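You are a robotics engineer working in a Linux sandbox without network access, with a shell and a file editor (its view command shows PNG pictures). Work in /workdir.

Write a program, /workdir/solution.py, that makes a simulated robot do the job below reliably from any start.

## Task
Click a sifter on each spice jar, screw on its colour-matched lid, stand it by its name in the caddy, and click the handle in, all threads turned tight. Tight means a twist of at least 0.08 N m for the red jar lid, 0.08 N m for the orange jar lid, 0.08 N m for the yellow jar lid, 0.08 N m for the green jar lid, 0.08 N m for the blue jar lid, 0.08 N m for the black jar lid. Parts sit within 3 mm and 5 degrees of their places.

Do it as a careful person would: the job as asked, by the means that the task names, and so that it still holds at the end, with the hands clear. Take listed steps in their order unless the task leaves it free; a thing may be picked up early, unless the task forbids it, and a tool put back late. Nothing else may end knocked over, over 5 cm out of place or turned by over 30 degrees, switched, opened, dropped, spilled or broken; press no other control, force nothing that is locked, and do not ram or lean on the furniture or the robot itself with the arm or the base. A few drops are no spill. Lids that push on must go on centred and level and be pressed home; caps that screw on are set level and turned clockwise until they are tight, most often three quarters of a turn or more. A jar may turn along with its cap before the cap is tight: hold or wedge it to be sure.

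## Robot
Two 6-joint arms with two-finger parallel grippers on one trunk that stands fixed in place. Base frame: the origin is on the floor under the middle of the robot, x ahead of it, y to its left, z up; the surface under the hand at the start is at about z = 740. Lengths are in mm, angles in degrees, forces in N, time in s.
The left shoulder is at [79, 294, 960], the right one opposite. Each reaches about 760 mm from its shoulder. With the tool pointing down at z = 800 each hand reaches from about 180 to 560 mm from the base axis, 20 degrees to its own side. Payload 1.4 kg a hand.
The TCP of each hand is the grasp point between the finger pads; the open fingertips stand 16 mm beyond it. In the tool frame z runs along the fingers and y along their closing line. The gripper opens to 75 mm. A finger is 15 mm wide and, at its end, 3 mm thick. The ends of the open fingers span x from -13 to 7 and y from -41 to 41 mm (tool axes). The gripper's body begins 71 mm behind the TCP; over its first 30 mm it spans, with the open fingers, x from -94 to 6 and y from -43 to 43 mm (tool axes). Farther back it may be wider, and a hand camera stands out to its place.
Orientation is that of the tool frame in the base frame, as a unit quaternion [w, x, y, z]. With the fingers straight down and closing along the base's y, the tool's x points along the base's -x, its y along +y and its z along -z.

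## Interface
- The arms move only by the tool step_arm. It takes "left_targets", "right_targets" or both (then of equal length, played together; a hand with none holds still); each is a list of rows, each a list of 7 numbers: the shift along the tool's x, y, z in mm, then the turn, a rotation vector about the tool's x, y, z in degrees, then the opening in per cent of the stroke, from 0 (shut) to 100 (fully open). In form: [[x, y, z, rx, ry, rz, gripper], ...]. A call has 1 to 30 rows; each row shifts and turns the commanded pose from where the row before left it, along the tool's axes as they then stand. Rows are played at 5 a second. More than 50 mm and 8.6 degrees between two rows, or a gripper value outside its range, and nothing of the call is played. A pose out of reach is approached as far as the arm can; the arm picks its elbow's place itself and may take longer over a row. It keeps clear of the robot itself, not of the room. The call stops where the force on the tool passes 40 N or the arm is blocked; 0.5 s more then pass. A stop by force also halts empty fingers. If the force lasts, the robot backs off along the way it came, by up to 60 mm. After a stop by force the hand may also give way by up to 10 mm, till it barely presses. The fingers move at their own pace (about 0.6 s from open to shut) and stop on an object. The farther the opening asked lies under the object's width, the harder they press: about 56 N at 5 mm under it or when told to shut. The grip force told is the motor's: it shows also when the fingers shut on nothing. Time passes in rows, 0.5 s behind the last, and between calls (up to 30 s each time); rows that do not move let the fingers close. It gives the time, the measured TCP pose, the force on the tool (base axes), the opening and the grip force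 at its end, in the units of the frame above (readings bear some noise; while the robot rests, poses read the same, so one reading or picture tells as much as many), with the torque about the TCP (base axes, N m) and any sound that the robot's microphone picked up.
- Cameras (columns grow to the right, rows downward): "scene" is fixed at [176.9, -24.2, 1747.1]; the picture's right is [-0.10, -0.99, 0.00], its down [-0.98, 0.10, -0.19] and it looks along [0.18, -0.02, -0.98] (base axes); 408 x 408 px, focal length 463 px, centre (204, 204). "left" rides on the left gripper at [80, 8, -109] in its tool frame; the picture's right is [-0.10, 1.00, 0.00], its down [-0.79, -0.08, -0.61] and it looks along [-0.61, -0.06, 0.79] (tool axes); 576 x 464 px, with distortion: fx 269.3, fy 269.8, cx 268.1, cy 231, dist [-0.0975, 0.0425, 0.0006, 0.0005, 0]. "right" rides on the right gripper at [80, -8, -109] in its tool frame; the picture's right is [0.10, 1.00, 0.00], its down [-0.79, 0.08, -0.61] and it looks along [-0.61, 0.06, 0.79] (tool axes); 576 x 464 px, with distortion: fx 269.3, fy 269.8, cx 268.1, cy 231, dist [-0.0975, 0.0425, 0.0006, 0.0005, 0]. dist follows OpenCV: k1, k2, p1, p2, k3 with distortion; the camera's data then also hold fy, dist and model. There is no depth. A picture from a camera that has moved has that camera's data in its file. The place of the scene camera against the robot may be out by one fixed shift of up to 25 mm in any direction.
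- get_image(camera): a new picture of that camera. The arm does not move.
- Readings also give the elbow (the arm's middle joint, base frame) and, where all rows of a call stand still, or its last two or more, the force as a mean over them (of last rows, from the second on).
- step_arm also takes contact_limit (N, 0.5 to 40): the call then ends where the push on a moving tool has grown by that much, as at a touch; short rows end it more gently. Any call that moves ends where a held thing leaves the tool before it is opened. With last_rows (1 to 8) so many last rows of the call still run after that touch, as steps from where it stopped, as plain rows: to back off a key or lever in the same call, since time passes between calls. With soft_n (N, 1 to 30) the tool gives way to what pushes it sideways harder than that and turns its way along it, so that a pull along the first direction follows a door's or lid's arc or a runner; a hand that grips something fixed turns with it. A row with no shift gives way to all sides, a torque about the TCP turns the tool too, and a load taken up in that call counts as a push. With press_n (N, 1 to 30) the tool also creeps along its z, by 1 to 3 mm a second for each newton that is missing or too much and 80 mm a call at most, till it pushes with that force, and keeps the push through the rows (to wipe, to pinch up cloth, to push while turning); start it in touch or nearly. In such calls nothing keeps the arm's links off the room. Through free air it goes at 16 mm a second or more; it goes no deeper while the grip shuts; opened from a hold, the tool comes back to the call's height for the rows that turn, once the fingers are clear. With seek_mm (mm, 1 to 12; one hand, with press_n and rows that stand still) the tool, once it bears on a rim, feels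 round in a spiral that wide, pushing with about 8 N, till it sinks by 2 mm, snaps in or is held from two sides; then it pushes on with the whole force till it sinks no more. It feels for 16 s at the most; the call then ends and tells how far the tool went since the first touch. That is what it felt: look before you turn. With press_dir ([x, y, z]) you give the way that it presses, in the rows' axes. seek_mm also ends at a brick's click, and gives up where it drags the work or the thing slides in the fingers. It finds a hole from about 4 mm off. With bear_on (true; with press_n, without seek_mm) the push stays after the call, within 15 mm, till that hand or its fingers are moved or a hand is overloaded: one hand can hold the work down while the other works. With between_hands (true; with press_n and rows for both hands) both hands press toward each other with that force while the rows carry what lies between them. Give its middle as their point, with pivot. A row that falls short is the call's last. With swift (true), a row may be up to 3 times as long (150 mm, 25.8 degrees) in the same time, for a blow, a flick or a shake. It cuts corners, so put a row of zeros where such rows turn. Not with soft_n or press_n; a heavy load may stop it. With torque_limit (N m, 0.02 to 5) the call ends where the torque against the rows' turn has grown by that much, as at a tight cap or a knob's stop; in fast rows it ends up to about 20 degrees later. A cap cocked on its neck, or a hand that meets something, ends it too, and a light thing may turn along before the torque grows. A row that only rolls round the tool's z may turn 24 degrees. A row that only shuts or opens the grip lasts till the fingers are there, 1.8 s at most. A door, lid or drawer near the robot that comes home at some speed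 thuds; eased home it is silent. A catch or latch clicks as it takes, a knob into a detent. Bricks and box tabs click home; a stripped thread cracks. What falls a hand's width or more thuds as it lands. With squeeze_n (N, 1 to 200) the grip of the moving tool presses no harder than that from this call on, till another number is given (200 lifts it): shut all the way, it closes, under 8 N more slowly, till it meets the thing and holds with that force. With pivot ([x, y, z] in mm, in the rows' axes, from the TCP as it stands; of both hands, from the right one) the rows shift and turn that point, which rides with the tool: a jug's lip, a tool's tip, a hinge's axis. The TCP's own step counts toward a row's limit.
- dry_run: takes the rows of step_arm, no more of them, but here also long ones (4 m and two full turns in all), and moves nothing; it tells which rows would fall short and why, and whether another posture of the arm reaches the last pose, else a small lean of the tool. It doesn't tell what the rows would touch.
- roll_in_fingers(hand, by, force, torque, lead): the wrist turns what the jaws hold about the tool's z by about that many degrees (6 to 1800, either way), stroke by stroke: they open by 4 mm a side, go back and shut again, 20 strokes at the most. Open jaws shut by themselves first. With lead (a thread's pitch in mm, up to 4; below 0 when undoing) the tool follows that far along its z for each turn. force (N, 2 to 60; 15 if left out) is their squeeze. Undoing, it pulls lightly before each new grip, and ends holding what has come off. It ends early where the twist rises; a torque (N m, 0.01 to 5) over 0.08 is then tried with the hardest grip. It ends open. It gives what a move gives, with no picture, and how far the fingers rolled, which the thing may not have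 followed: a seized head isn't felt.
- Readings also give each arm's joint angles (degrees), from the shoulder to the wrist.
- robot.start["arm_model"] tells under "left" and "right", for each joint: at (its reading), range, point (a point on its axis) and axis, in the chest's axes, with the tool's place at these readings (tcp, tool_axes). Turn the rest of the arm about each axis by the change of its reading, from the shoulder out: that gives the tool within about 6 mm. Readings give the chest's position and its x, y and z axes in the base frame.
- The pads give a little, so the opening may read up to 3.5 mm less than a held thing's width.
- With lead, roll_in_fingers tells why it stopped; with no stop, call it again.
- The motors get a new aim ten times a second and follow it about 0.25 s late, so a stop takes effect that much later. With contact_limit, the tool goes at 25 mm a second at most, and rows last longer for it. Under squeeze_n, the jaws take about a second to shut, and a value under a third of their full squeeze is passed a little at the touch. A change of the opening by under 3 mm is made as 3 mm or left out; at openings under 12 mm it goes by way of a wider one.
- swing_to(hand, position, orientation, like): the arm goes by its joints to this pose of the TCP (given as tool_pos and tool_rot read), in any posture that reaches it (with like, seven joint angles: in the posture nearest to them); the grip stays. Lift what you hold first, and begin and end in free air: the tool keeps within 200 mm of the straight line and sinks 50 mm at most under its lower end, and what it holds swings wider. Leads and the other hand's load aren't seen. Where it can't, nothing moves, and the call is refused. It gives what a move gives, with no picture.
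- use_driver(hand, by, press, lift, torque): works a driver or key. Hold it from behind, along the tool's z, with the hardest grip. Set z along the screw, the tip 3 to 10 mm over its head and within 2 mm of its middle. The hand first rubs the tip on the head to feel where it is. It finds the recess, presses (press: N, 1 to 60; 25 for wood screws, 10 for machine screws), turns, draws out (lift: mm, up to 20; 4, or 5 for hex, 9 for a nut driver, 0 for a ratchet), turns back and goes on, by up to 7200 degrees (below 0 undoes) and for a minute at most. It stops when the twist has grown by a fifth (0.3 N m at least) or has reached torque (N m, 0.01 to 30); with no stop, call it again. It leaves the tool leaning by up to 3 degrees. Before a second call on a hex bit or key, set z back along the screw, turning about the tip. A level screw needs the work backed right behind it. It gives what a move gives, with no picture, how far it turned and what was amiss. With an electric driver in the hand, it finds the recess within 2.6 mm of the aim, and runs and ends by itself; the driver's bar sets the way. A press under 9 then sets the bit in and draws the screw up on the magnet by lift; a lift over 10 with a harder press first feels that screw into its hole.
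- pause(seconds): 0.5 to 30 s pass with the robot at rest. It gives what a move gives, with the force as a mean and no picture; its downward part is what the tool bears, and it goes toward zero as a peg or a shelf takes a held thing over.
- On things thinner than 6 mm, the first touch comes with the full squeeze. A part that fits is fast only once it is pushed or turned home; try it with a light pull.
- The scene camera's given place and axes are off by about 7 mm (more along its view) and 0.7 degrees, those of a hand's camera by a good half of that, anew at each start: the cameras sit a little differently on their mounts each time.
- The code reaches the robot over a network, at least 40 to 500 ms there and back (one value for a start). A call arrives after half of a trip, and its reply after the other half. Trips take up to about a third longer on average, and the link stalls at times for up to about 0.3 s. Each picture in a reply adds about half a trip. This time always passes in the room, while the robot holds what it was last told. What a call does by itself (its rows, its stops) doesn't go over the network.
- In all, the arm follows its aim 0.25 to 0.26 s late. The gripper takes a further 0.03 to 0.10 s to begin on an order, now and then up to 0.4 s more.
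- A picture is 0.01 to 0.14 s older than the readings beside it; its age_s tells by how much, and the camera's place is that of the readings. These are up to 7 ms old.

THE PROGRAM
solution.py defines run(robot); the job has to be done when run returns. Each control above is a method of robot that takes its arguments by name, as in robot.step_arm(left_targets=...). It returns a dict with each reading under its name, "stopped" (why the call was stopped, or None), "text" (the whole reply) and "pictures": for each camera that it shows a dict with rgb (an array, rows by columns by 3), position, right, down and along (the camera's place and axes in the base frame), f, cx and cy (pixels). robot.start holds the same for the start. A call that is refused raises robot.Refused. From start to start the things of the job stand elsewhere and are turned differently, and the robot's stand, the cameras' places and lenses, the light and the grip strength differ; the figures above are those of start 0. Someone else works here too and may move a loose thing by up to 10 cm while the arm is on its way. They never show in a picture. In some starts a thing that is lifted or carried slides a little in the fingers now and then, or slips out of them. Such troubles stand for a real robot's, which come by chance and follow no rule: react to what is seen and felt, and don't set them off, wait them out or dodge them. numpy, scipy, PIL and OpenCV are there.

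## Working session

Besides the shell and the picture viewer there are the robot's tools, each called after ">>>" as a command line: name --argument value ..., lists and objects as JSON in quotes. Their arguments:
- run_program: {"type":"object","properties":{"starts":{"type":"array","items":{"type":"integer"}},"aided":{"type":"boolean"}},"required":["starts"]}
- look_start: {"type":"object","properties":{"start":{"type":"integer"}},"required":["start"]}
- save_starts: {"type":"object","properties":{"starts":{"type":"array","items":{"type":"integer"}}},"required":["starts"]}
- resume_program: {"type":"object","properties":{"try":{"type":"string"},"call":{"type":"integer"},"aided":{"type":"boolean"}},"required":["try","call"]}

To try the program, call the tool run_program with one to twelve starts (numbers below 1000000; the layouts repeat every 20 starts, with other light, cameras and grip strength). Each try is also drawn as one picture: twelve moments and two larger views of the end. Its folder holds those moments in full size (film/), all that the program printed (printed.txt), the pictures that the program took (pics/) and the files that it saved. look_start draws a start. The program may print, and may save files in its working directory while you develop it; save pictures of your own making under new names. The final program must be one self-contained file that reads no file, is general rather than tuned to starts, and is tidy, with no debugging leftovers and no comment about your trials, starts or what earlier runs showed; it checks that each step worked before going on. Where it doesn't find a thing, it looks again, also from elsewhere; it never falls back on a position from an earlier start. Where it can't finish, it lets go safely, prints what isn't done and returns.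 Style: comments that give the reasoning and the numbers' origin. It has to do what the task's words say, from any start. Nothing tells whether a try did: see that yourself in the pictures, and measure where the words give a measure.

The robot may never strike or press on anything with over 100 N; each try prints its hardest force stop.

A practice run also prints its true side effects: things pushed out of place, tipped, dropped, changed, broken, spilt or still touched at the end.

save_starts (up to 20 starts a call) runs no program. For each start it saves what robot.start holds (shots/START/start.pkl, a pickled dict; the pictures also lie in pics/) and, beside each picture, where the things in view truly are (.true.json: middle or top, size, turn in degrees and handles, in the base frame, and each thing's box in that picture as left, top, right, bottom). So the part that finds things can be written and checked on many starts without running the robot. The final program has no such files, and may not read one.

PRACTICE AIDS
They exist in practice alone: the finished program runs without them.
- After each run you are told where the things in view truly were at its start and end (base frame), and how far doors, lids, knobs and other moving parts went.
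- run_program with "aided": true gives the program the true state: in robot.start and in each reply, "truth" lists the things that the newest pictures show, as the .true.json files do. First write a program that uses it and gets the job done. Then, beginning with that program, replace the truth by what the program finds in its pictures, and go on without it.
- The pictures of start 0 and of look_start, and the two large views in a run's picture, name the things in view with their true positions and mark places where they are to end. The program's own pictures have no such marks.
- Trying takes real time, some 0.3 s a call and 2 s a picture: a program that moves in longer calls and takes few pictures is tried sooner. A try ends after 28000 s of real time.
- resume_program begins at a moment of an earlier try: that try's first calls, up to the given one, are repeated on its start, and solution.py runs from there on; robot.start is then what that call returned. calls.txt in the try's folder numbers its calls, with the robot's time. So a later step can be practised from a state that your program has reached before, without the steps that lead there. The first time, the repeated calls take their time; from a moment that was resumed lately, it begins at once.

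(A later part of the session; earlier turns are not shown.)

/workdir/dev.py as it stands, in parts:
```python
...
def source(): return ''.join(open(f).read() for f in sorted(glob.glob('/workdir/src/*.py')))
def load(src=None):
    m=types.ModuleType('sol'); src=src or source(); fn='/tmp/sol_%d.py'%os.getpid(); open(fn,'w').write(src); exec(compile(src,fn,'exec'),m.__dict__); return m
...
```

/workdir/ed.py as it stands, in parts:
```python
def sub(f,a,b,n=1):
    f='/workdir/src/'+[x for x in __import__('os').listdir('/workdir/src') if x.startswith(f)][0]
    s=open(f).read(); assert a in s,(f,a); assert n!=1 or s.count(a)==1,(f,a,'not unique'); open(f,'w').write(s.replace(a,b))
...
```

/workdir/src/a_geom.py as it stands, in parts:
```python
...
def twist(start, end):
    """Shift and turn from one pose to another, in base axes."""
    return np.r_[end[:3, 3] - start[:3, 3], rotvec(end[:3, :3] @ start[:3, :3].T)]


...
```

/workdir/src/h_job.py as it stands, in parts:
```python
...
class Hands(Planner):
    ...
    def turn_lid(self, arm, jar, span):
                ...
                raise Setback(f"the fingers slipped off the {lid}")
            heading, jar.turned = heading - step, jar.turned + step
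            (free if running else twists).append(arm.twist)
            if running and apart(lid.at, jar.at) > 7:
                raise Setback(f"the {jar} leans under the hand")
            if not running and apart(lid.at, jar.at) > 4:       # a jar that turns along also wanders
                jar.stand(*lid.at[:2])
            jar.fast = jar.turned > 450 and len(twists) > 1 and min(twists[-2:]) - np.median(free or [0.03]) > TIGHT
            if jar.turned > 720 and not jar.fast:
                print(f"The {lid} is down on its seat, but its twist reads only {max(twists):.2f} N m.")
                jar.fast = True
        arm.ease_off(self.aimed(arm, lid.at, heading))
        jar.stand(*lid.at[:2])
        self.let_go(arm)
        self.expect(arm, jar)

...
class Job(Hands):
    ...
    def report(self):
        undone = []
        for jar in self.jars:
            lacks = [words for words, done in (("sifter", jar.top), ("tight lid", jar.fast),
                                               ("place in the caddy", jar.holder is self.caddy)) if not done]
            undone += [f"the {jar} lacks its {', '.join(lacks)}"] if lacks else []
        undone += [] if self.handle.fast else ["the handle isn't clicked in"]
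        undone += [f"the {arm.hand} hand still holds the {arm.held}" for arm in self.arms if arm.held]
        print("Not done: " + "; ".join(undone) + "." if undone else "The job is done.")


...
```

```bash
cd /workdir; cat src/e_find.py src/f_room.py
```

```text
# --------------------------------------------------------------------------
# Finding: colour patterns, looked for all over the table
# --------------------------------------------------------------------------

CELL = 3.0
GRID = np.stack(np.meshgrid(np.arange(120, 900, CELL), np.arange(-660, 540, CELL), indexing="ij"), -1)

# A tint is log red/green, log blue/green and log brightness, each less that of the table,
# which takes out the light's and the camera's cast.
TINTS = {
    "table": (0, 0, 0), "white": (-0.14, 0.18, 0.6), "glass": (-0.15, 0.17, 0.2),
    "wood": (0.17, -0.13, -0.36), "well": (0.12, -0.04, -0.75),
    "red lid": (0.93, 0.14, -0.4), "orange lid": (0.51, -0.72, -0.18), "yellow lid": (0.04, -0.85, 0.06),
    "green lid": (-0.75, -0.36, -0.37), "blue lid": (-0.65, 0.79, -0.3), "black lid": (-0.17, 0.23, -0.72),
    "red spice": (0.5, 0.09, -0.58), "orange spice": (0.45, -0.02, -0.38), "yellow spice": (0.11, -0.44, -0.26),
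    "green spice": (-0.17, -0.1, -0.47), "blue spice": (-0.08, 0.04, 0.16), "black spice": (-0.08, 0.14, -0.56),
    "red label": (0.35, 0.08, -0.1), "orange label": (0.24, -0.1, 0.1), "yellow label": (0.04, -0.5, 0.07),
    "green label": (-0.22, -0.05, 0.0), "blue label": (-0.14, 0.43, 0.0), "black label": (-0.06, 0.12, -0.2)}

# The first two values of the tint of a jar's label or a lid's side, which don't catch the glare.
HUES = {"red": (0.76, 0.03), "orange": (0.49, -0.58), "yellow": (0.1, -0.9),
        "green": (-0.53, -0.33), "blue": (-0.34, 0.6), "black": (-0.06, 0.1)}


def ring(radius, count, centre=(0, 0)):
    return arc(radius, 0, count, centre=centre)[0][:, :2]


def patch(xs, ys):
    return np.array(list(itertools.product(xs, ys)), float)


def pattern(thing, fallen, filled):
    """What a thing looks like from above: tint, height, points and weight. A weight below zero
    marks where that tint must end. A perfect match scores 1. filled: the caddy's wells with jars."""
    def disc(tint, z, radius):
        return [(tint, z, np.vstack([ring(radius - 4, 12), ring(radius / 4, 4)]), 1),
                (tint, z, ring(radius + 5, 16), -1)]

    if fallen:
        paint, z, across = thing.colour + " lid", FALLEN_SIZE[2] - 4, (-13, -4, 4, 13)
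        return [(paint, z, patch((-8, 9), across), 0.4), (paint, z, patch((-8, 0, 9), (-29, 29)), -0.4),
                (thing.colour + " spice", z, patch((-29, -19), across), 0.3),
                (paint if thing.top == "lid" else "glass", z, patch((27, 35), (-9, 0, 9)), 0.3)]
    if thing.kind == "sifter" or thing.top == "sifter":
        return disc("white", height_of(thing), SIFTER_R)
    if thing.kind == "lid" or thing.top == "lid":
        return disc(thing.colour + " lid", height_of(thing), LID_R)
    if thing.kind == "jar":
        return [("glass", JAR_H, ring(16, 16), 0.5), ("glass", JAR_H, ring(7, 8), -0.2),
                (thing.colour + " spice", JAR_H, ring(7, 8), 0.5),
                (thing.colour + " spice", JAR_H, ring(16, 16), -0.2), ("table", JAR_H, ring(16, 16), -0.5)]
    if thing.kind == "caddy":
        z = CADDY_SIZE[2]
        between = np.vstack([patch((-96, -33, 33, 96), (-56, -16, 16, 56)), patch((-66, 0, 66), [0])])
        parts = [("wood", z, between, 0.3)]
        for colour, (x, y) in WELLS.items():
            label = patch((x - 18, x, x + 18), [np.sign(y) * LABEL_Y])
            if colour in filled:
                parts += [(colour + " lid", WELL_FLOOR + CAPPED_H, ring(17, 6, (x, y)), 0.7 / 6)]
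            else:
                parts += [("well", z, ring(13, 3, (x, y)), 0.3 / 6), (colour + " label", z, label, 0.4 / 6)]
        return parts
    z = STAND_SIZE[2]
    return [("wood", z, patch((-42, -20, 0, 20, 42), (-19, 19)), 0.7),
            ("wood", z, rectangle(STAND_SIZE + 16, z, count=4)[0][:, :2], -0.7),
            ("wood", STAND_FLOOR + GRIP_Z, patch((-14, 0, 14), [0]), 0.3)]


class Chart:
    """A view laid out on level planes over the table."""

    def __init__(self, view):
        self.view, self.planes, self.likenesses = view, {}, {}
        colours, shown = self.plane(0.0)
        middle = shown & (np.abs(GRID - [450, -80]) < [220, 320]).all(-1)
        self.table = np.median(colours[middle], 0) if middle.sum() > 500 else None

    def plane(self, z):
        if z not in self.planes:
            points = np.dstack([GRID, np.full(GRID.shape[:2], TABLE + z)])
            pixels = self.view.project(points)
            image = cv2.GaussianBlur(self.view.smooth, (0, 0), 0.01 + 1.2 * self.view.dist.any())
            self.planes[z] = self.view.sample(pixels, image), self.view.shows(pixels) & self.view.faces(points)
        return self.planes[z]

    def tints(self, colours):
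        logs = np.log((colours + 12) / (self.table + 12))      # 12 grey levels calm the dark's grain
        return np.stack([logs[..., 0] - logs[..., 1], logs[..., 2] - logs[..., 1], logs.mean(-1)], -1)

    def colour(self, tint):
        red, blue, bright = TINTS[tint]
        return (self.table + 12) * np.exp(np.array([red, 0, blue]) + bright - (red + blue) / 3) - 12

    def likeness(self, tint, z, sheen=0.0):
        """0 to 1 for each cell. Hues hold to 0.06; strong colours also vary in strength."""
        if (tint, z, sheen) not in self.likenesses:
            colours, shown = self.plane(z)
            # Light adds up before the picture's gamma of about 2.
            expected = np.sqrt(self.colour(tint) ** 2 + sheen * self.colour("white") ** 2)
            distances = []
            for wanted in self.tints(np.array([expected, np.minimum(expected, 252)])):      # it may burn out
                off, strength = self.tints(colours) - wanted, np.hypot(*wanted[:2])
                along = off[..., :2] @ wanted[:2] / (strength + 1e-9)
                across = (off[..., :2] ** 2).sum(-1) - along ** 2
                distances.append(across / (0.06 + 0.1 * strength) ** 2 + (along / (0.05 + 0.3 * strength)) ** 2
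                                 + (off[..., 2] / 0.35) ** 2)
            self.likenesses[tint, z, sheen] = (np.exp(-np.minimum(*distances) / 2) * shown).astype(np.float32)
        return self.likenesses[tint, z, sheen]

    def scores(self, thing, floor, fallen, filled):
        """For each cell, how well the thing would fit there, floor mm over the table, and at which turn."""
        best, turn = np.full(GRID.shape[:2], -1.0, np.float32), np.zeros(GRID.shape[:2])
        rim, (rows, columns) = 45, best.shape
        # A lid's glossy top may mirror a lamp, which washes its colour out.
        sheens = (0.0, 0.06, 0.18, 0.4) if "lid" in (thing.kind, thing.top) else (0.0,)
        yaws = range(0, 360, 10) if fallen else range(0, {"caddy": 360, "stand": 180}.get(thing.kind, 1), 4)
        for sheen, yaw in itertools.product(sheens, yaws):
            score = np.full_like(best, -0.4 * sheen)
            for tint, z, points, weight in pattern(thing, fallen, filled):
                image = np.pad(self.likeness(tint, floor + z, sheen), rim)
                cells = np.rint(points @ rot([0, 0, yaw])[:2, :2].T / CELL).astype(int) + rim
                score += weight / len(cells) * sum(image[i:i + rows, j:j + columns] for i, j in cells)
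            turn[score > best] = yaw
            best = np.maximum(best, score)
        # A picture of it on the instruction card has no table round it.
        around = ndimage.uniform_filter(self.likeness("table", 0.0), 101 if floor or thing.kind == "caddy" else 41)
        return best * np.clip(around / 0.15, 0, 1), turn

    def colour_of(self, thing, others):
        """The colour of a jar's label or a lid's side, or None if too little of it shows."""
        view, pose = self.view, thing.pose()
        eye = carry(inverse(pose), view.eye)
        heights = np.linspace(32, 48, 5) if thing.kind == "jar" else np.linspace(4, 19, 5)
        points = carry(pose, np.vstack([arc(22.5, z, 9, np.arctan2(eye[1], eye[0]), 0.7)[0] for z in heights]))
        pixels = view.project(points)
        shown = view.shows(pixels) & view.faces(points)
        shown &= ~np.any([hides(other, view.eye, points) for other in others if other is not thing], 0)
        if shown.sum() < 25 or np.hypot(*eye[:2]) < 45:
            return None
        tints = self.tints(view.sample(pixels)[shown])
        hue = np.median(tints[tints[:, 2] <= np.median(tints[:, 2]), :2], 0)      # without the white lettering
        return min(HUES, key=lambda colour: np.linalg.norm(hue - HUES[colour]))


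# --------------------------------------------------------------------------
# The room: what stands where, and what the hand would touch
# --------------------------------------------------------------------------

LOOSE_IN_STAND = np.array([0.5, 0.5, 0.5, 2.0, 0.3, 0.7])       # the handle may lean by some degrees in it


def footprint(thing):
    """Half length, half width and corner radius of the space that a thing takes on the table."""
    if thing.fallen:
        return (*FALLEN_SIZE[:2] / 2, 0)
    return {"sifter": (0, 0, SIFTER_R), "lid": (0, 0, LID_R), "jar": (0, 0, LID_R),
            "caddy": (*CADDY_SIZE[:2] / 2, 0), "stand": (*STAND_SIZE[:2] / 2, 0),
            "handle": (LEG_X - 3, 0, GRIP_R)}[thing.kind]


def gap_to(thing, points):
    """Level distance from points to a thing's footprint."""
    pose, (length, width, radius) = thing.pose(), footprint(thing)
    local = (np.asarray(points)[..., :2] - pose[:2, 3]) @ rot([0, 0, bearing(pose[:3, 0])])[:2, :2]
    return np.linalg.norm(np.maximum(np.abs(local) - [length, width], 0), axis=-1) - radius


def hand_points(width):
    """Points on the hand's hull in the tool frame: fingers, rails, motor, camera and wrist."""
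    points = []
    for z, front, thick in ((16, -5, 3), (10, -11, 4.2), (4, -17.5, 5.3), (-3, -24, 6.5), (-11, -30.5, 8),
                            (-20, -40, 12), (-30, -50, 16.5), (-41, -68, 21), (-53, -90, 24.5)):
        points += itertools.product(np.linspace(front, 5.5, 2 - int(front / 14)),
                                    (-width / 2 - thick, width / 2 + thick), [z])
    points += itertools.product(np.linspace(-94, 8, 5), np.linspace(-62, 62, 6), (-60, -90))
    points += itertools.product((74, 102), (-22, 0, 22), (-104, -132))
    points += itertools.product((25, 50), (-12, 12), [-108])
    for z in (-125, -165, -200):
        points += list(arc(36, z, 8, centre=(-44, 0))[0])
    return np.array(points, float)


def hull_of(arm):
    """Points on the hand and round the ends of what it holds, in the tool frame."""
    points, held = hand_points(max(arm.width, arm.opening * STROKE / 100)), arm.held
    if held is None:
        return points
    if held.kind == "handle":
        load = np.array([[x, 0, z] for x in (-LEG_X, LEG_X) for z in (0, 40)], float)
    else:
        load = np.vstack([arc(footprint(held)[2], z, 10)[0] for z in (0, height_of(held))] + [np.zeros(3)])
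    return np.vstack([points, carry(held.local(), load)])


class Obstacles:
    """Things as upright blocks with rounded corners, with the table, the robot's plate and its arms' feet."""

    def __init__(self, things, robot_shift):
        blocks = [(*t.at[:2], bearing(t.pose()[:3, 0]), *footprint(t), t.at[2] + height_of(t)) for t in things]
        blocks += [(robot_shift, 0, 0, PLATE_EDGE, 434, 0, PLATE_TOP)]
        blocks += [(robot_shift + 60, 300 * side, 0, 0, 0, 66, 1010) for side in SIDE.values()]
        self.x, self.y, yaw, self.length, self.width, self.radius, self.top = np.array(blocks).T[:, :, None]
        self.cos, self.sin = np.cos(np.radians(yaw)), np.sin(np.radians(yaw))

    def distances(self, points):
        x, y = points[:, 0] - self.x, points[:, 1] - self.y
        aside = np.hypot(np.maximum(np.abs(self.cos * x + self.sin * y) - self.length, 0),
                         np.maximum(np.abs(self.cos * y - self.sin * x) - self.width, 0)) - self.radius
        above = points[:, 2] - self.top
        return np.where((aside > 0) & (above > 0), np.hypot(aside, above), np.maximum(aside, above)).min(0)

    def clearance(self, pose, hull):
        """mm to spare, beyond what the hand may stray: 2 mm at the TCP and 3 degrees about it."""
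        points, lever = carry(pose, hull), np.linalg.norm(hull, axis=1)
        off_table = (points[:, 2] - TABLE - 4)[np.hypot(hull[:, 0], hull[:, 2] - 8) > 22]     # the pads may skim it
        return min((self.distances(points) - 2 - 0.05 * lever).min(), off_table.min())


class Room:
    def __init__(self, robot):
        self.robot = robot
        belief = self.belief = Belief()
        self.arms = [Arm(robot, hand, belief) for hand in SIDE]
        self.arms[0].other, self.arms[1].other = self.arms[::-1]
        self.scene_pose = given_pose(robot.start["pictures"]["scene"])
        self.scene_error = belief.add([12, 12, 20, 0.6, 0.6, 0.6])
        self.caddy, self.stand, self.handle = (Thing(belief, kind) for kind in ("caddy", "stand", "handle"))
        self.jars = [Thing(belief, "jar", colour) for colour in WELLS]
        self.lids = [Thing(belief, "lid", colour) for colour in WELLS]
        self.sifters = [Thing(belief, "sifter") for _ in WELLS]
        self.handle.put(frame(UP * STAND_FLOOR), LOOSE_IN_STAND, self.stand)
        self.all_lids = list(self.lids)     # self.lids and self.sifters hold those not yet on a jar
        self.attempt = None     # what a hand is about to do
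        self.failed = []        # the attempts in which something went wrong
        self.missed = set()     # things not seen where they were believed to be
        self.vacancies = []     # (thing, place), for each time that a hand's camera hasn't seen it there
        self.bare = np.zeros(GRID.shape[:2], bool)      # table that is known to be table

    @property
    def things(self):
        return [self.caddy, self.stand, self.handle, *self.jars, *self.lids, *self.sifters]

    @property
    def known(self):
        return [t for t in self.things if t.rough is not None and getattr(t.holder, "rough", 0) is not None]

    def lid_of(self, jar):
        return next(lid for lid in self.all_lids if lid.colour == jar.colour)

    def well(self, jar, height=WELL_FLOOR):
        return carry(self.caddy.pose(), [*WELLS[jar.colour], height])

    def caddy_is_filled(self):
        return all(jar in self.known and jar.holder is self.caddy for jar in self.jars)

    def obstacles(self, *but):
        return Obstacles([t for t in self.known if t not in but and not isinstance(t.holder, Arm)],
                         max(self.belief.mean[arm.foot[0]] for arm in self.arms))

    def scene_camera(self, values):
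        return nudged(self.scene_pose, values[self.scene_error])

    def view_of(self, arm):
        picture = self.robot.get_image(camera=arm.hand)["pictures"][arm.hand]
        arm.note_picture(picture)
        view = View(picture, arm.camera())
        if arm.finger_sightings < 2 and not arm.held:
            self.sight_fingers(arm, view)
        hide_hand(view, arm)
        return view

    def fit(self, arm, view, may_stray):
        """Fit a hand camera's picture. Where that goes badly, allow for a hand that is a degree off in its
        joints, or for a load that has slid by some mm; but that is believed only if it fits clearly better."""
        belief, mean, cov = self.belief, self.belief.mean, self.belief.cov

        def allowing(stray, slide):
            belief.mean, belief.cov = mean.copy(), cov.copy()
            belief.loosen(arm.play, stray * PLAY)
            if arm.held:
                arm.allow_slide(slide)
            return Survey(belief, view, arm.camera, np.r_[arm.index, arm.mount], self.known).run()

        best, stray = allowing(0, 0.4), 0
        if may_stray:
            other = allowing(10, 0.4)
            if other.agreement() > best.agreement() + 0.15:
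                best, stray = other, 10
        for slide in (3, 8) if arm.held else ():
            if best.support.get(arm.held, 0) < 0.85:
                other = allowing(stray, slide)
                if other.support.get(arm.held, 0) > best.support.get(arm.held, 0) + 0.15:
                    best = other
        return best.adopt()

    def look(self, arm):
        view = self.view_of(arm)
        before = self.belief.mean.copy(), self.belief.cov.copy()
        survey = self.fit(arm, view, may_stray=False)
        if survey.agreement() < 0.5:        # the arm may still have been swaying
            self.belief.mean, self.belief.cov = before
            arm.send([], rest=3)
            survey = self.fit(arm, self.view_of(arm), may_stray=True)
        self.vacancies = [(thing, place) for thing, place in self.vacancies if not survey.sees(thing)]
        self.study(survey)
        self.vacancies += [(thing, thing.at) for thing in self.missed if survey.misses(thing)]
        chart = Chart(survey.view)
        for thing in self.jars + self.lids if chart.table is not None else ():
            if thing.holder is None and not thing.fallen and thing in survey.things and survey.sees(thing):
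                thing.votes[chart.colour_of(thing, survey.things)] += 1
        return survey

    def ruled_out(self, survey, thing):
        """From far above, other things can pass for a part; two close looks overrule that."""
        return (survey.camera_index is self.scene_error
                and sum(other is thing and apart(thing.at, place) < 15 for other, place in self.vacancies) >= 2)

    def sort_colours(self):
        """From above, paprika and cayenne look much alike: go by what the close pictures have shown."""
        for group in [jar for jar in self.jars if jar.top != "lid"], self.lids:
            def merit(colours):
                return sum(t.votes[colour] + (t.colour == colour) / 2 for t, colour in zip(group, colours))

            for thing, colour in zip(group, max(itertools.permutations([t.colour for t in group]), key=merit)):
                thing.colour = colour

    def sight_fingers(self, arm, view):
        """The fingers show how the camera sits on the hand, if what is behind them is bright."""
        before = self.belief.mean.copy(), self.belief.cov.copy()
        survey = Survey(self.belief, view, arm.camera, np.r_[arm.index, arm.mount], [arm.fingers]).run()
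        if survey.support.get(arm.fingers, 0) >= 0.85:
            arm.finger_sightings += 1
        else:
            self.belief.mean, self.belief.cov = before
        view.pose = arm.camera()

    def look_from_above(self):
        picture = self.robot.get_image(camera="scene")["pictures"]["scene"]
        view = View(picture, self.scene_camera(self.belief.mean))
        survey = Survey(self.belief, view, self.scene_camera, self.scene_error, self.known).run()
        survey.support.update({thing: 0.0 for thing in survey.support if self.ruled_out(survey, thing)})
        return self.study(survey)

    def map_table(self, view):
        """Where a thing may be set down: among the parts, or on wood 45 mm from all else."""
        points = np.c_[GRID.reshape(-1, 2), np.full(GRID.size // 2, TABLE)]
        wood = ndimage.uniform_filter(Chart(view).likeness("table", 0.0), 3) > 0.35
        taken = np.any([hides(t, view.eye, points) for t in self.known], 0).reshape(wood.shape)
        among = np.zeros(wood.shape, np.uint8)
        cells = np.array([(t.at[:2] - GRID[0, 0])[::-1] / CELL for t in self.known], np.int32)
        cv2.fillConvexPoly(among, cv2.convexHull(cells), 1)
        inner = ndimage.distance_transform_edt(wood | ndimage.binary_dilation(taken | (among > 0), iterations=3))
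        regions = ndimage.label((inner * CELL > 45) | (among > 0))[0]
        self.bare = regions == regions[among > 0][0]

    def study(self, survey):
        """After the fit of what is known, look for what is unknown or no longer in its place."""
        free = [t for t in self.known if t.holder is None and t is not self.handle]
        for thing in free:
            if survey.visible.get(thing, 0) > 0.25 and not survey.sees(thing):
                self.confirm(survey, thing, thing.pose(), thing.fallen, 0.6)      # it may only have been nudged
        if self.handle.holder in (self.stand, self.caddy) and 0 < survey.support.get(self.handle, 0) < 0.6:
            self.find_lean(survey)
        self.missed = {t for t in self.known
                       if not survey.sees(t) and (t in self.missed or t in free and survey.misses(t))}
        wanted = [t for t in self.things if t is not self.handle and (t.rough is None or t in self.missed)]
        if wanted:
            self.find(survey, wanted)
            survey.things = self.known
        return survey

    def find_lean(self, survey):
        """The handle may have tipped the other way in its holes, by up to 5 degrees: search for it by itself."""
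        belief, handle = self.belief, self.handle
        before = belief.mean.copy(), belief.cov.copy()
        belief.loosen(handle.index, 1.5 * LOOSE_IN_STAND)
        check = Survey(belief, survey.view, survey.camera_of, survey.camera_index, self.known).run([handle])
        if check.support.get(handle, 0) > survey.support[handle] + 0.1:
            survey.support[handle] = check.support[handle]
        else:
            belief.mean, belief.cov = before
            survey.view.pose = survey.camera_of(belief.mean)

    def postures(self, thing):
        """How a thing may be found (height over the table, fallen or not), and where: once the work has
        begun, a jar that was dropped may lie on its side or stand on the caddy."""
        found = {(0.0, False): True}
        if thing.fast and self.caddy in self.known:
            in_well = np.min([distances(GRID, self.well(jar)) for jar in self.jars], 0) < 7
            on_top = (gap_to(self.caddy, GRID) <= 0) & ~in_well
            found = {(0.0, False): gap_to(self.caddy, GRID) > 15,
                     (WELL_FLOOR, False): in_well, (CADDY_SIZE[2], False): on_top}
        if thing.kind == "jar" and self.bare.any():
            found[0.0, True] = found[0.0, False]
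        return found

    def find(self, survey, wanted):
        chart = Chart(survey.view)
        if chart.table is None:
            return
        filled = [jar.colour for jar in self.jars if jar.holder is self.caddy]
        scores = {}
        for thing in wanted:
            for posture, where in self.postures(thing).items():
                score, turn = chart.scores(thing, *posture, filled)
                scores[thing, posture] = score * where, turn
        for _ in range(len(wanted) + 8):
            placed = [t for t in self.known if t not in wanted and t.holder is None]
            free = np.min([gap_to(t, GRID) for t in placed] + [np.full(GRID.shape[:2], 99)], 0)
            options = []
            for (thing, (floor, fallen)), (score, turn) in scores.items():
                # A thing is moved by 10 cm at most, and like things are laid out together.
                near = [thing] if thing.rough is not None else [t for t in placed if t.kind == thing.kind]
                stray = np.min([gap_to(t, GRID) for t in near], 0) if near else 0
                merit = score - np.maximum(stray - 130, 0) / 1500
                merit *= (floor > 0) | (free > sum(footprint(thing)[1:]) - 8)
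                cell = np.unravel_index(merit.argmax(), merit.shape)
                if thing in wanted and merit[cell] > 0.4:
                    # The caddy goes first, as parts of it look like the stand, and the black lid last.
                    rank = {"caddy": 1, "black lid": -1}.get(str(thing), 0) - 0.1 * fallen
                    options.append((rank + merit[cell], thing, floor, fallen, cell, turn[cell]))
            if not options:
                return
            _, thing, floor, fallen, cell, yaw = max(options, key=lambda option: option[0])
            # The caddy's colours can't be mistaken; wood on wood and glass have faint edges.
            least = 0.68 if fallen else {"caddy": 0.3, "stand": 0.5, "jar": 0.58}.get(thing.kind, 0.66)
            if self.confirm(survey, thing, frame([*GRID[cell], TABLE + floor], [0, 0, yaw]), fallen, least):
                wanted.remove(thing)
                thing.votes.clear()
            else:
                scores[thing, (floor, fallen)][0][distances(GRID, GRID[cell]) < 20] = 0

    def confirm(self, survey, thing, pose, fallen, least):
        """Accept that a thing stands at about this pose if at least this share of its outline fits there."""
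        belief, camera = self.belief, survey.view.pose
        before = thing.rough, thing.holder, thing.fallen, belief.mean.copy(), belief.cov.copy()
        thing.put(pose, Thing.ON_TABLE * (5 if fallen else 3), fallen=fallen)
        check = Survey(belief, survey.view, lambda values: camera, [], self.known).run([thing])
        if check.support.get(thing, 0) < least or self.ruled_out(survey, thing):
            thing.rough, thing.holder, thing.fallen, belief.mean, belief.cov = before
            return False
        survey.support[thing], survey.visible[thing] = check.support[thing], check.visible[thing]
        self.missed.discard(thing)
        top = thing.at + UP * height_of(thing)

        def placed_by(values):
            error = survey.camera_of(values) @ inverse(camera)
            eye, way = carry(error, camera[:3, 3]), error[:3, :3] @ (top - camera[:3, 3])
            return frame(eye + way * (top[2] - eye[2]) / way[2], [0, 0, rotvec(error[:3, :3])[2]])

        belief.loosen(thing.index, Thing.ON_TABLE * 1.5)
        belief.tie(thing.index, belief.slopes(placed_by, survey.camera_index))
        return True
```

```bash
cd /workdir; cat src/g_plan.py; cat dev.py | head -60; cat trial.py
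```

```text
# --------------------------------------------------------------------------
# Planning: which arm holds a thing how, and by which way it goes
# --------------------------------------------------------------------------

PITCHES = (0, 10, 20, 28, 35, 40, 45, 50, -12)      # forward for reach, back to lift the camera over the plate
# For a fallen jar, pitches go by its axis. At these, the hand clears the table both when the jar lies
# and when it stands; at the others it can only be laid elsewhere.
RIGHTING = (50, 55, 60, -40, -45, -50)
LAYING = (75, 90, 110, 130, -70, -90, -110, -130)
SLACK = 3.5                             # degrees kept from any joint's limit when planning
SPARE = 15.0                            # the fingers open this much wider than what they take
TURN_OPENING = 62.0
CROSSING = TABLE + CAPPED_H + 25        # hand and load travel over the jars, in case one has been moved
HANDLE_SEATS = [frame(UP * HANDLE_FLOOR, [0, 0, turn]) for turn in (0, 180)]    # it fits either way round
NOWHERE = np.array([5000.0, 0.0, TABLE])

Attempt = collections.namedtuple("Attempt", "kind arm pose")


def width_of(thing):
    return 2 * {"sifter": SIFTER_R, "lid": LID_R, "jar": LID_R, "handle": GRIP_R}[thing.kind]


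def bite_height(thing, pitch):
    if thing.kind == "sifter":
        # As deep as the fingertips' lower corner allows, with 1.4 mm left over the table.
        return 1.4 + 8.1 * np.cos(np.radians(pitch)) + 5.4 * abs(np.sin(np.radians(pitch)))
    if thing.kind == "lid":
        return 13.0 + max(pitch, 0) / 25
    return CAPPED_H - 10 if thing.fast else 48.0       # an open jar by its body, above its weight


def headroom(thing, pitch=0):
    """How far the hand has to rise to be well clear of a thing that it has let go."""
    return 32 + (LID_R if thing.fallen else height_of(thing) - bite_height(thing, pitch))


def grasp(thing, base, heading, pitch):
    """The tool's pose that holds a round thing whose underside is at base."""
    grip = pointing(UP * bite_height(thing, pitch), heading, pitch) @ frame(-BITE)
    return shifted(frame(turn=thing.pose()[:3, :3]) @ FALLEN @ grip if thing.fallen else grip, base)


def comfort(arm, pose, hull, obstacles, robot_parts=None):
    """How good a pose is to work in, with 35 mm of straight lift from it; None if it won't do.
    For a hard push, give the robot's parts: the controller keeps even the aim clear of them."""
    free = min(arm.slack_at(pose), arm.slack_at(raised(pose, 35)))
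    clear = obstacles.clearance(pose, hull) if free >= SLACK else -1
    if clear < 0 or robot_parts and robot_parts.distances(carry(arm.pushing_aim(pose, 30), hull)).min() < 5:
        return None
    return min(free, 14) / 14 + min(clear, 10) / 6 - abs(arm.chain.polar(pose)[3]) / 250


def headings(arm, base):
    return bearing(base - arm.chain.foot) + np.arange(-110, 111, 10)


def headings_from_above(pitch):
    """Round a fallen jar's axis; more than 16 degrees off, the lower finger would meet the table."""
    return 180 * (pitch < 0) + np.arange(-16, 17, 8)


class Planner(Room):
    def holds(self, thing, base, grips=None, onto=None):
        """For each grip (arm, pitch) that can hold the thing at base, or press it onto a jar there: its merit
        and best heading. A round thing may be taken at one heading and set down at another, but at one pitch."""
        obstacles, robot_parts = self.obstacles(thing, onto), onto and self.obstacles(*self.things)
        hull, found = hand_points(width_of(thing) + SPARE), {}
        pitches = RIGHTING + LAYING if thing.fallen else PITCHES
        for arm, pitch in itertools.product(self.arms, pitches) if grips is None else grips:
            if apart(base, arm.chain.foot) > 540 + 4 * abs(pitch):
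                continue
            options = []
            for heading in headings_from_above(pitch) if thing.fallen else headings(arm, base):
                pose = grasp(thing, base, heading, pitch)
                merit = comfort(arm, pose, hull, obstacles, robot_parts)
                if merit is not None:
                    options.append((merit - abs(pitch) / 90 - self.mishaps(thing, arm, pose), heading))
            if options:
                found[arm, pitch] = max(options)
        return found

    def mishaps(self, thing, arm, pose):
        """What has gone wrong in a pose speaks against it, and against those within 40 mm and degrees."""
        return sum(0.7 for failed in self.failed if (failed.kind, failed.arm) == (thing.kind, arm)
                   and np.linalg.norm(twist(failed.pose, pose)) < 40)

    def turning_range(self, arm, jar, base):
        """The widest run of headings through which the upright hand can turn a lid on this jar.
        Where this arm's work has failed three times, the jar had better go elsewhere."""
        if sum(failed.arm is arm and apart(failed.pose, base) < 30 for failed in self.failed) >= 3:
            return None
        lid, hull = self.lid_of(jar), hand_points(TURN_OPENING)
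        obstacles, robot_parts = self.obstacles(jar), self.obstacles(*self.things)
        best, run = [], []
        for heading in headings(arm, base)[1:-1]:
            pose = grasp(lid, base + UP * (CAPPED_H - LID_H), heading, 0)
            run = run + [heading] if comfort(arm, pose, hull, obstacles, robot_parts) is not None else []
            best = max(best, run, key=len)
        return (best[0], best[-1]) if len(best) > 12 else None

    def spots(self, thing, gap):
        """Free places for a thing, every 12 mm, and how far each is from the nearest other thing."""
        places = GRID[::4, ::4][self.bare[::4, ::4]]
        gaps = np.min([gap_to(t, places) for t in self.known if t is not thing and t.holder is None], 0)
        gaps -= width_of(thing) / 2
        return np.c_[places, np.full(len(places), TABLE)][gaps > gap], gaps[gaps > gap]

    @contextlib.contextmanager
    def supposing(self, thing, place, yaw=None):
        """Plan as if a thing stood at place, or, with a yaw, lay there."""
        before = thing.rough, thing.holder, thing.fallen
        thing.rough = nudged(frame(place, [0, 0, yaw or 0]), -self.belief.mean[thing.index])
        thing.holder, thing.fallen = None, yaw is not None
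        yield
        thing.rough, thing.holder, thing.fallen = before

    def loose(self):
        return [t for t in self.known if t.holder is None and not t.fallen and t.kind in ("sifter", "lid", "jar")]

    def ease(self, thing, grips):
        """How well a thing can be taken where it stands; a jar's lid also needs room to be turned."""
        merit = max([-1.5] + [merit for merit, _ in self.holds(thing, thing.at, grips).values()])
        if thing.kind == "jar":
            return merit / 3 + 3 * (thing.fast or self.turnable(thing))
        return merit

    def turnable(self, jar):
        return any(self.turning_range(arm, jar, jar.at) for arm in self.arms)

    def best_spot(self, thing, gap, liking, judge):
        """The free place that judge rates best and that least hinders the work on its neighbours,
        out of the likeliest hundred that lie apart."""
        unhindered = {}

        def hindrance(place):
            total = 0.0
            for other in self.loose():
                # The hand stands out 115 mm from what it holds.
                if other is not thing and apart(other.at, place) < 115 + 2 * LID_R:
                    if other not in unhindered:
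                        with self.supposing(thing, NOWHERE):
                            grips = foremost(self.holds(other, other.at))
                            unhindered[other] = grips, self.ease(other, grips)
                    with self.supposing(thing, place):
                        total += unhindered[other][1] - self.ease(other, unhindered[other][0])
            return total

        places, gaps = self.spots(thing, gap)
        likings = np.minimum(gaps, 50) / 40 + liking(places)
        tried, found, harmless = [], [], 0
        for i in np.argsort(-likings):
            if harmless == 5 or len(tried) == 100:
                break
            if all(apart(places[i], other) > 25 for other in tried):
                tried.append(places[i])
                merit = judge(places[i])
                if merit is not None:
                    harm = hindrance(places[i])
                    found.append((merit + likings[i] - 2 * harm, i))
                    harmless += harm < 0.7
        return places[max(found)[1]] if found else None

    def halfway(self, thing, here, there):
        """A place to which a thing can be taken with a grip of here, to go on with one of there."""
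        def judge(place):
            middle = self.holds(thing, place, dict.fromkeys(foremost(here) + foremost(there)))
            legs = shared(here, middle), shared(middle, there)
            return None if None in legs else legs[0][0] + legs[1][0]

        def liking(places):
            beyond = [np.min([np.maximum(distances(places, arm.chain.foot) - 400 - 4 * pitch, 0)
                              for arm, pitch in foremost(grips)], 0) for grips in (here, there)]
            return -sum(beyond) / 60 - np.maximum(290 - places[:, 0], 0) / 60 - distances(places, thing.at) / 800

        return self.best_spot(thing, 12, liking, judge) if here and there else None

    def bench(self, jar, here):
        """A place to which a jar can be taken and at which a lid can be turned on it, best by the
        arm that can also fetch that lid."""
        lid = self.lid_of(jar)
        fetchers = [arm for arm, _ in self.holds(lid, lid.at, [(arm, 0) for arm in self.arms])]
        others = [other for other in self.jars if other is not jar and other in self.known]

        def judge(place):
            ranges = {arm: self.turning_range(arm, jar, place) for arm in self.arms}
            merits = [(span[1] - span[0]) / 100 + (arm in fetchers) for arm, span in ranges.items() if span]
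            leg = merits and shared(here, self.holds(jar, place, list(here)))
            return leg[0] + max(merits) if leg else None

        def liking(places):
            beyond = {arm: np.maximum(distances(places, arm.chain.foot) - 410, 0) / 25 for arm in self.arms}
            crowding = sum(np.maximum(95 - distances(places, other.at), 0) for other in others) / 15
            return (np.max([(arm in fetchers) / 2 - beyond[arm] for arm in self.arms], 0) - crowding
                    - np.maximum(265 - places[:, 0], 0) / 25 - distances(places, jar.at) / 500)

        return self.best_spot(jar, 22, liking, judge) if here else None

    def bed(self, jar, here):
        """How to lay a fallen jar so that it can be stood up: the grip, and the tool's pose at the new place."""
        def best_lie(place):
            options = []
            for yaw in range(0, 360, 30):
                with self.supposing(jar, place, yaw):
                    leg = shared(here, self.holds(jar, place, foremost(here)))
                    onward = leg and self.holds(jar, place, itertools.product(self.arms, RIGHTING))
                    if onward:
                        merit, arm, pitch, taking, laying = leg
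                        options.append((merit + max(onward.values())[0] + len(onward) / 6,
                                        arm, pitch, taking, grasp(jar, place, laying, pitch)))
            return max(options, key=lambda option: option[0], default=[None])

        def liking(places):
            return -distances(places, jar.at) / 400 - np.abs(places[:, 0] - 380) / 150

        place = self.best_spot(jar, 40, liking, lambda place: best_lie(place)[0]) if here else None
        return None if place is None else best_lie(place)[1:]

    def handle_grasps(self, arm):
        """Ways for this arm to take the handle where it is and hold it in the caddy, either way round:
        merit, the tool's pose in the handle's frame, and the handle's in the caddy's. The bar is round,
        so the fingers may come from any side as long as they close across it."""
        handle, found = self.handle, []
        hull, obstacles, source = hand_points(width_of(handle) + 2 * SPARE), self.obstacles(handle), handle.pose()
        seats = [handle.rough] if handle.holder is self.caddy else HANDLE_SEATS
        for azimuth, tilt, sign in itertools.product(range(0, 360, 8), range(0, 61, 6), (1, -1)):
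            fingers = level(azimuth, np.sin(np.radians(tilt))) - UP * np.cos(np.radians(tilt))
            across = sign * np.cross([1, 0, 0], fingers) / np.hypot(*fingers[1:])
            grip = frame(UP * GRIP_Z, np.c_[np.cross(across, fingers), across, fingers]) @ frame(-BITE)
            taking = comfort(arm, source @ grip, hull, obstacles)
            for seat in seats if taking is not None else ():
                pose = self.caddy.pose() @ seat @ grip
                setting = comfort(arm, pose, hull, obstacles)
                if setting is None or handle.holder is self.stand and arm.slack_at(raised(pose, CAPPED_H + 15)) < SLACK:
                    continue
                # The camera should have both legs' ends well in its picture, and the soft wrist
                # should bear little of the push (its lever in m).
                ends = carry(inverse(grip @ arm.camera_mount), [[-LEG_X, 0, 0], [LEG_X, 0, 0]])
                outside = np.maximum(np.abs(ends[:, :2] / ends[:, 2:]) - [0.8, 0.7], 0).max()
                lever = np.abs(arm.chain.torques(arm.chain.solve(pose), UP, self.caddy.at)[3:]).max()
                merit = (taking + setting - tilt / 100 - 4 * outside * (handle.holder is self.stand) - 20 * lever
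                         - self.mishaps(handle, arm, source @ grip) - self.mishaps(handle, arm, pose))
                found.append((merit, grip, seat))
        return found

    def viewpoints(self, place):
        """Poses, from three sides, in which a hand's camera has a place in view ahead of the fingers."""
        obstacles = self.obstacles()
        arms = sorted(self.arms, key=lambda arm: apart(place, arm.chain.foot))
        for aside in (0, 60, -60):
            for arm, pitch in itertools.product(arms, (0, 15, 30, 45)):
                heading = bearing(place[:2] - arm.chain.foot[:2]) + aside
                pose = self.lookout(arm, pointing([*place[:2], TABLE + 40], heading, pitch) @ frame(UP * -150))
                if arm.slack_at(pose) >= SLACK and obstacles.clearance(pose, hull_of(arm)) > 10:
                    yield arm, pose
                    break

    def lookout(self, arm, pose):
        """The pose drawn back along the fingers till all is over the jars' height, and moved out till the
        plate hides nothing below it; the pose itself if that takes under 20 mm or can't be done."""
        hull, obstacles = hull_of(arm), self.obstacles()
        back = max(CROSSING + 5 - carry(pose, hull)[:, 2].min(), 0) / -pose[2, 2]
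        view, below = pose @ frame(UP * -back), np.array([pose[0, 3] - 20, pose[1, 3], TABLE])
        while behind_plate((view @ arm.camera_mount)[:3, 3], below) and view[0, 3] < 290:
            view = shifted(view, [10, 0, 0])
        for rise in range(0, 100, 20) if np.linalg.norm(twist(pose, view)) > 20 else ():
            higher = arm.reachable(raised(view, rise))
            if higher is not None and obstacles.clearance(higher, hull) > 7:
                return higher
        return pose

    def route(self, arm, goal):
        """Poses to goal: up, across and down; lower than CROSSING only where the arm can't go so high."""
        start, hull, obstacles = arm.pose(), hull_of(arm), self.obstacles()
        ends = np.array([arm.chain.polar(start), arm.chain.polar(goal)])

        def leg(first, last):
            way = twist(arm.chain.unpolar(first), arm.chain.unpolar(last))
            rows = max(np.linalg.norm(way[:3]) / (28 if arm.held else 36),
                       np.abs(last - first + [0, 0, 0, last[1] - first[1], 0, 0])[[1, 3, 4, 5]].max() / 6.5)
            return [arm.reachable(arm.chain.unpolar(first + (last - first) * share))
                    for share in eased(rows)] if rows > 0.05 else []

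        lowest = CROSSING - min((hull @ pose[2, :3]).min() for pose in (start, goal))
        for height in [*np.arange(lowest, 1070, 20), *np.arange(lowest - 20, TABLE, -20)]:
            tops = ends.copy()
            tops[:, 2] = np.maximum(tops[:, 2], height)
            across = leg(*tops)
            if all(pose is not None and obstacles.clearance(pose, hull) > 7 for pose in across):
                poses = leg(ends[0], tops[0]) + across + leg(tops[1], ends[1])
                if all(pose is not None for pose in poses):
                    return poses
        raise Setback(f"no clear way for the {arm.hand} arm")


def foremost(grips):
    """The two best grips of each arm."""
    ranked = sorted(grips, key=lambda grip: -grips[grip][0])
    return [grip for hand in SIDE for grip in [g for g in ranked if g[0].hand == hand][:2]]


def shared(here, there):
    """The best grip that serves at both places: merit, arm, pitch and the two headings."""
    options = [(here[grip][0] + there[grip][0], *grip, here[grip][1], there[grip][1])
               for grip in here if grip in there]
    return max(options, key=lambda option: option[0], default=None)
"""development helpers: build, record, replay, draw"""
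import glob, pickle, json, os, sys, time, types
import numpy as np, cv2
np.set_printoptions(precision=2,suppress=True,linewidth=200)
def source(): return ''.join(open(f).read() for f in sorted(glob.glob('/workdir/src/*.py')))
def load(src=None):
    m=types.ModuleType('sol'); src=src or source(); fn='/tmp/sol_%d.py'%os.getpid(); open(fn,'w').write(src); exec(compile(src,fn,'exec'),m.__dict__); return m
def strip(r):
    r=dict(r); r['pictures']={c:{k:v for k,v in p.items() if k!='rgb'} for c,p in r.get('pictures',{}).items()}; return r
class Recorder:
    def __init__(s,robot):
        s._r=robot; s.Refused=robot.Refused; s.start=robot.start; s.n=0; s.k=0; s.pics=0; s.pre=None; s.clock=0; s.f=open('calls.pkl','wb'); pickle.dump(('start',{},strip(robot.start)),s.f); s.truth=robot.start.get('truth')
    def __getattr__(s,name):
        def call(**kw):
            s.n+=1; s.pics+=name=='get_image'
            try: r=getattr(s._r,name)(**kw)
            except s.Refused as e:
                pickle.dump((name,kw,{'refused':str(e)}),s.f); s.f.flush(); raise
            pickle.dump((name,kw,strip(r)),s.f); s.f.flush(); s.truth=r.get('truth') or s.truth; s.clock=r.get('clock',s.clock); return r
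        return call
def calls(run):
    out=[]; f=open(f'/workdir/runs/{run}/calls.pkl','rb')
    while True:
        try: out.append(pickle.load(f))
        except EOFError: return out
def pic_files(run):
    fs=sorted(glob.glob(f'/workdir/runs/{run}/pics/*.png'),key=lambda f:int(os.path.basename(f).split('_')[0])); return [f for f in fs if not os.path.basename(f).startswith('000_')]
def with_rgb(run,k,r):
    r=dict(r); r['pictures']={c:dict(p,rgb=cv2.imread(f'/workdir/runs/{run}/pics/000_{c}.png' if k<0 else pic_files(run)[k])[:,:,::-1].copy()) for c,p in r['pictures'].items()}; return r
class End(BaseException): pass
class Replay:
    class Refused(Exception): pass
    def __init__(s,run,stop=10**9):
        s.run=run; s.c=calls(run); s.n=0; s.stop=stop; s.kk=-1; s.k=0; s.pre=None; s.clock=0; s.start=with_rgb(run,-1,s.c[0][2]); s.truth=s.start.get('truth')
    def __getattr__(s,name):
        def call(**kw):
            s.n+=1
            if s.n>=min(len(s.c),s.stop) or s.c[s.n][0]!=name: raise End(s.n)
            r=s.c[s.n][2]
            if 'refused' in r: raise s.Refused(r['refused'])
            s.truth=r.get('truth') or s.truth
            s.kk+=name=='get_image'; s.pics=s.kk+1; s.clock=r.get('clock',s.clock)
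            return with_rgb(s.run,s.kk,r)
        return call
def draw(S,survey,k=2):
    v=survey.view; im=v.rgb[:,:,::-1].copy(); cs,_=cv2.findContours(v.hidden,cv2.RETR_LIST,cv2.CHAIN_APPROX_SIMPLE); cv2.drawContours(im,cs,-1,(255,0,255),1)
    im=cv2.resize(im,None,fx=k,fy=k,interpolation=cv2.INTER_CUBIC)
    for t in [S.Trace(v,th,survey.things) for th in survey.things if th.rough is not None]:
        if len(t)<12: continue
        o,ok=t.edges(v,2); px=v.project(t.points())
        for p,g in zip(px,ok&(abs(o)<.9)): cv2.circle(im,tuple(int(x) for x in ((p+.5)*k-.5)*16),int(8*k),(0,255,0) if g else (0,0,255),-1,cv2.LINE_AA,4)
        cv2.putText(im,'%.2f'%survey.support.get(t.thing,0),tuple(int(x) for x in px.mean(0)*k),0,.2*k,(255,0,0),1,cv2.LINE_AA)
    return im
def sheet(ims,cols,path='/workdir/v/a.png'):
    h=max(i.shape[0] for i in ims); w=max(i.shape[1] for i in ims)
    ims=[np.pad(i,((0,h-i.shape[0]),(0,w-i.shape[1]),(0,0))) for i in ims]
    while len(ims)%cols: ims.append(np.zeros_like(ims[0]))
    cv2.imwrite(path,np.vstack([np.hstack(ims[i:i+cols]) for i in range(0,len(ims),cols)]))
"""dev wrapper: logs, annotated pictures, state snapshots"""
import sys; sys.path.insert(0,'/workdir')
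import dev, os, pickle, time, traceback, numpy as np, cv2
COL={'paprika':'red','cayenne':'orange','curry':'yellow','thyme':'green','garlic':'blue','pepper':'black'}
def build(src=None):
    S=dev.load(src); sys.modules['sol']=S; return S
class Stop(BaseException): pass
def instrument(S,R,out,pics=True,snap=True):
    def log(*a): print('[%d|%.0f]'%(R.n,R.clock),*a,file=out,flush=True)
    said=set()
    def pr(*a):
        log('PRINT',*a)
        if a not in said and (len(said)<8 or 'Setback' not in a[0]): print(*a); said.add(a)
    S.print=pr
    S.log=log; depth=[0]
    def fmt(x):
        if isinstance(x,S.Arm): return x.hand[0].upper()
        if isinstance(x,(float,np.floating)): return '%.1f'%x
        if isinstance(x,np.ndarray): return str(np.round(x[:3,3] if x.ndim==2 else x,1))
        if isinstance(x,(tuple,list)): return '('+','.join(map(fmt,x))+')'
        return '' if callable(x) or isinstance(x,dict) else str(x)
    def wrap(cls,name,after=None,before=True):
        if not hasattr(cls,name): return
        f=getattr(cls,name)
        def g(s,*a,**k):
            if before: log(name,*map(fmt,a))
            r=f(s,*a,**k)
            if after: after(s,r,*a)
            return r
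        setattr(cls,name,g)
    for n in 'pick set_down shift insert press_home click_sifter put_lid_on turn_lid tighten stand_in_well fit_handle put_back unload comb_table overview lay_anew lay_down lay_aside'.split(): wrap(S.Job,n)
    wrap(S.Job,'clasp',lambda s,r,a,t,*_:log('  clasped w=%.1f'%a.width,'local',fmt(t.local())),False)
    def settled(a,r,goal,point,*_): log('  settled',fmt(a.miss(goal,point)),'rot',fmt(S.twist(goal,a.pose())[3:]))
    wrap(S.Arm,'settle',settled,False)
    def bore(a,r,poses,forces,point,*_): log('  bear F=%.0f'%forces[-1],'miss',fmt(a.miss(poses[-1],point)),'z=%.1f'%(S.carry(a.pose(),point)[2]-740),'hd=%.0f'%S.attitude(a.pose())[0],'ft',fmt(a.force),'tq=%.3f'%a.twist,'w=%.1f'%a.width,a.reply.get('heard') or '')
    wrap(S.Arm,'bear',bore,False)
    study=S.Room.study
    def st(s,survey):
        before={t:t.at.copy() for t in s.known}; held={a:(a.held,a.held.local()) for a in s.arms if a.held}; ap={a:a.pose() for a in s.arms}
        t0=time.process_time(); r=study(s,survey); R.k=R.pics
        if R.pre: before,held,ap=R.pre; R.pre=None
        a=next((a for a in s.arms if a.mount[0] in survey.camera_index),None)
        sup=[v for t,v in survey.support.items() if survey.visible[t]>.5]
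        msg='  pic %d %s n=%d sup=%.2f'%(R.k,a.hand if a else 'scene',len(sup),np.median(sup) if sup else 0)
        if a: msg+=' dhand '+fmt(S.twist(ap[a],a.pose())[:3])
        for a,(h,l) in held.items(): msg+=' held %.2f d%s'%(survey.support.get(h,0),fmt(S.twist(l,h.local())))
        mv=['%s%s'%(t,fmt(t.at-before[t])) for t in s.known if t in before and t.holder is None and np.linalg.norm(t.at-before[t])>4]
        if mv and R.k>4: msg+=' MOVED '+';'.join(mv)
        new=[str(t) for t in s.known if t not in before]
        if new: msg+=' new %d'%len(new)
        fl=['%s %.2f@%.0f'%(t,survey.support.get(t,-1),S.bearing(t.pose()[:3,0])) for t in s.known if t.fallen]
        if fl: msg+=' FALLEN '+','.join(fl)
        if s.missed: msg+=' MISSED '+','.join(map(str,s.missed))
        log(msg,'cpu %.1f'%(time.process_time()-t0))
        if pics: os.makedirs('ann',exist_ok=True); cv2.imwrite('ann/%03d.jpg'%R.k,dev.draw(S,survey),[cv2.IMWRITE_JPEG_QUALITY,85])
        return r
    S.Room.study=st; R.pre=None
    def pre(s): R.pre={t:t.at.copy() for t in s.known},{a:(a.held,a.held.local()) for a in s.arms if a.held},{a:a.pose() for a in s.arms}
    vo,lfa=S.Room.view_of,S.Room.look_from_above
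    def view_of(s,a):
        if R.pre: log('  RETAKE')
        v=vo(s,a); pre(s); return v
    def above(s): pre(s); return lfa(s)
    S.Room.view_of=view_of; S.Room.look_from_above=above
    steer=S.Arm.steer
    def steered(a,goal,point,mm=2.0,rest=0):
        steer(a,goal,point,mm,rest)
        if mm==1.5: log('  sank',fmt(a.miss(goal,point)),'z=%.1f'%(S.carry(a.pose(),point)[2]-740))
    S.Arm.steer=steered
    sc=S.Room.sort_colours
    def sort(s):
        b=[t.colour for t in s.jars+s.all_lids]; sc(s)
        if b!=[t.colour for t in s.jars+s.all_lids]: log('RECOLOURED',[(c,str(t),dict(t.votes)) for c,t in zip(b,s.jars+s.all_lids) if c!=t.colour])
    S.Room.sort_colours=sort
    ns=S.Job.next_step
    def nx(s):
        if snap:
            os.makedirs('state',exist_ok=True); rs=[(o,o.robot) for o in [s,*s.arms]]
            for o,_ in rs: o.robot=None
            pickle.dump(s,open('state/%d.pkl'%R.n,'wb'))
            for o,r in rs: o.robot=r
        t0=time.process_time(); r=ns(s); log('--- next (plan %.1fs)'%(time.process_time()-t0)); return r
    S.Job.next_step=nx
    return log
def run(robot,mode=None):
    open('src.py','w').write(dev.source())
    S=build(); R=dev.Recorder(robot); log=instrument(S,R,open('log.txt','w'))
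    try:
        if mode: mode(S,R,int(os.getcwd().split('start')[-1].split('_')[0]))
        else: S.run(R)
    except Stop: log('STOP')
    except Exception: log(traceback.format_exc()); print(traceback.format_exc()[-400:])
    log('END')
def restore(S,R,run,n):
    j=pickle.load(open(f'/workdir/runs/{run}/state/{n}.pkl','rb'))
    for o in [j,*j.arms]: o.robot=R
    return j
```

```bash
cd /workdir; cat ed.py; cat > e_fin.py <<'EOF'
from ed import sub
s=open('src/a_geom.py').read()
doc='''"""Fill a spice caddy: a sifter and the matching lid on each jar, each jar by its name, the handle clicked in.

The arms are soft and read their pose some millimetres and degrees wrong, while the parts fit to about a
millimetre. So nothing is done blind. The things are found by their colours, their outlines are fitted to every
picture, and one Kalman filter estimates their places together with the errors of both arms and all cameras.

The work is a loop: pick the next step that the present state allows, do it, and check it by sight, by the
fingers' width, by how deep a part sank, by its click or by its twist. A step that fails raises Setback; the
hands are then freed, what has moved or fallen is looked for, and the loop plans anew.

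Lengths are in mm, angles in degrees, forces in N and torques in N m, in the base frame unless said otherwise.
"""
'''
if not s.startswith('"""'): open('src/a_geom.py','w').write(doc+s)
sub('h','''            if jar.turned > 720 and not jar.fast:
                print(f"The {lid} is down on its seat, but its twist reads only {max(twists):.2f} N m.")
                jar.fast = True
''','''            if jar.turned > 900 and not jar.fast:       # twice the thread's length: turning on gains nothing
                self.doubts.append(f"the {lid} may not be tight, as its twist read only {max(twists):.2f} N m")
                jar.fast = True
''')
sub('h','''        print("Not done: "''','''        undone += self.doubts
        print("Not done: "''')
sub('f','''        self.missed = set()     #''','''        self.doubts = []        # what was done, but didn't pass its check
        self.missed = set()     #''')
EOF
python e_fin.py; grep -n "doubts" src/*.py; python -c "
import dev; s=dev.source(); print(max(len(l) for l in s.splitlines())); dev.load()"; python -m pyflakes <(python -c "import dev; print(dev.source())") 2>&1 | head
```

```text
def sub(f,a,b,n=1):
    f='/workdir/src/'+[x for x in __import__('os').listdir('/workdir/src') if x.startswith(f)][0]
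    s=open(f).read(); assert a in s,(f,a); assert n!=1 or s.count(a)==1,(f,a,'not unique'); open(f,'w').write(s.replace(a,b))
def between(f,a,b,new):
    """replace from the start of a up to (not including) b; b=None: to the end"""
    f='/workdir/src/'+[x for x in __import__('os').listdir('/workdir/src') if x.startswith(f)][0]
    s=open(f).read(); assert s.count(a)==1,(f,a); i=s.index(a); j=len(s) if b is None else s.index(b,i+1); open(f,'w').write(s[:i]+new+s[j:])
src/f_room.py:93:        self.doubts = []        # what was done, but didn't pass its check
src/h_job.py:249:                self.doubts.append(f"the {lid} may not be tight, as its twist read only {max(twists):.2f} N m")
src/h_job.py:601:        undone += self.doubts
120
python3.13: No module named pyflakes
```

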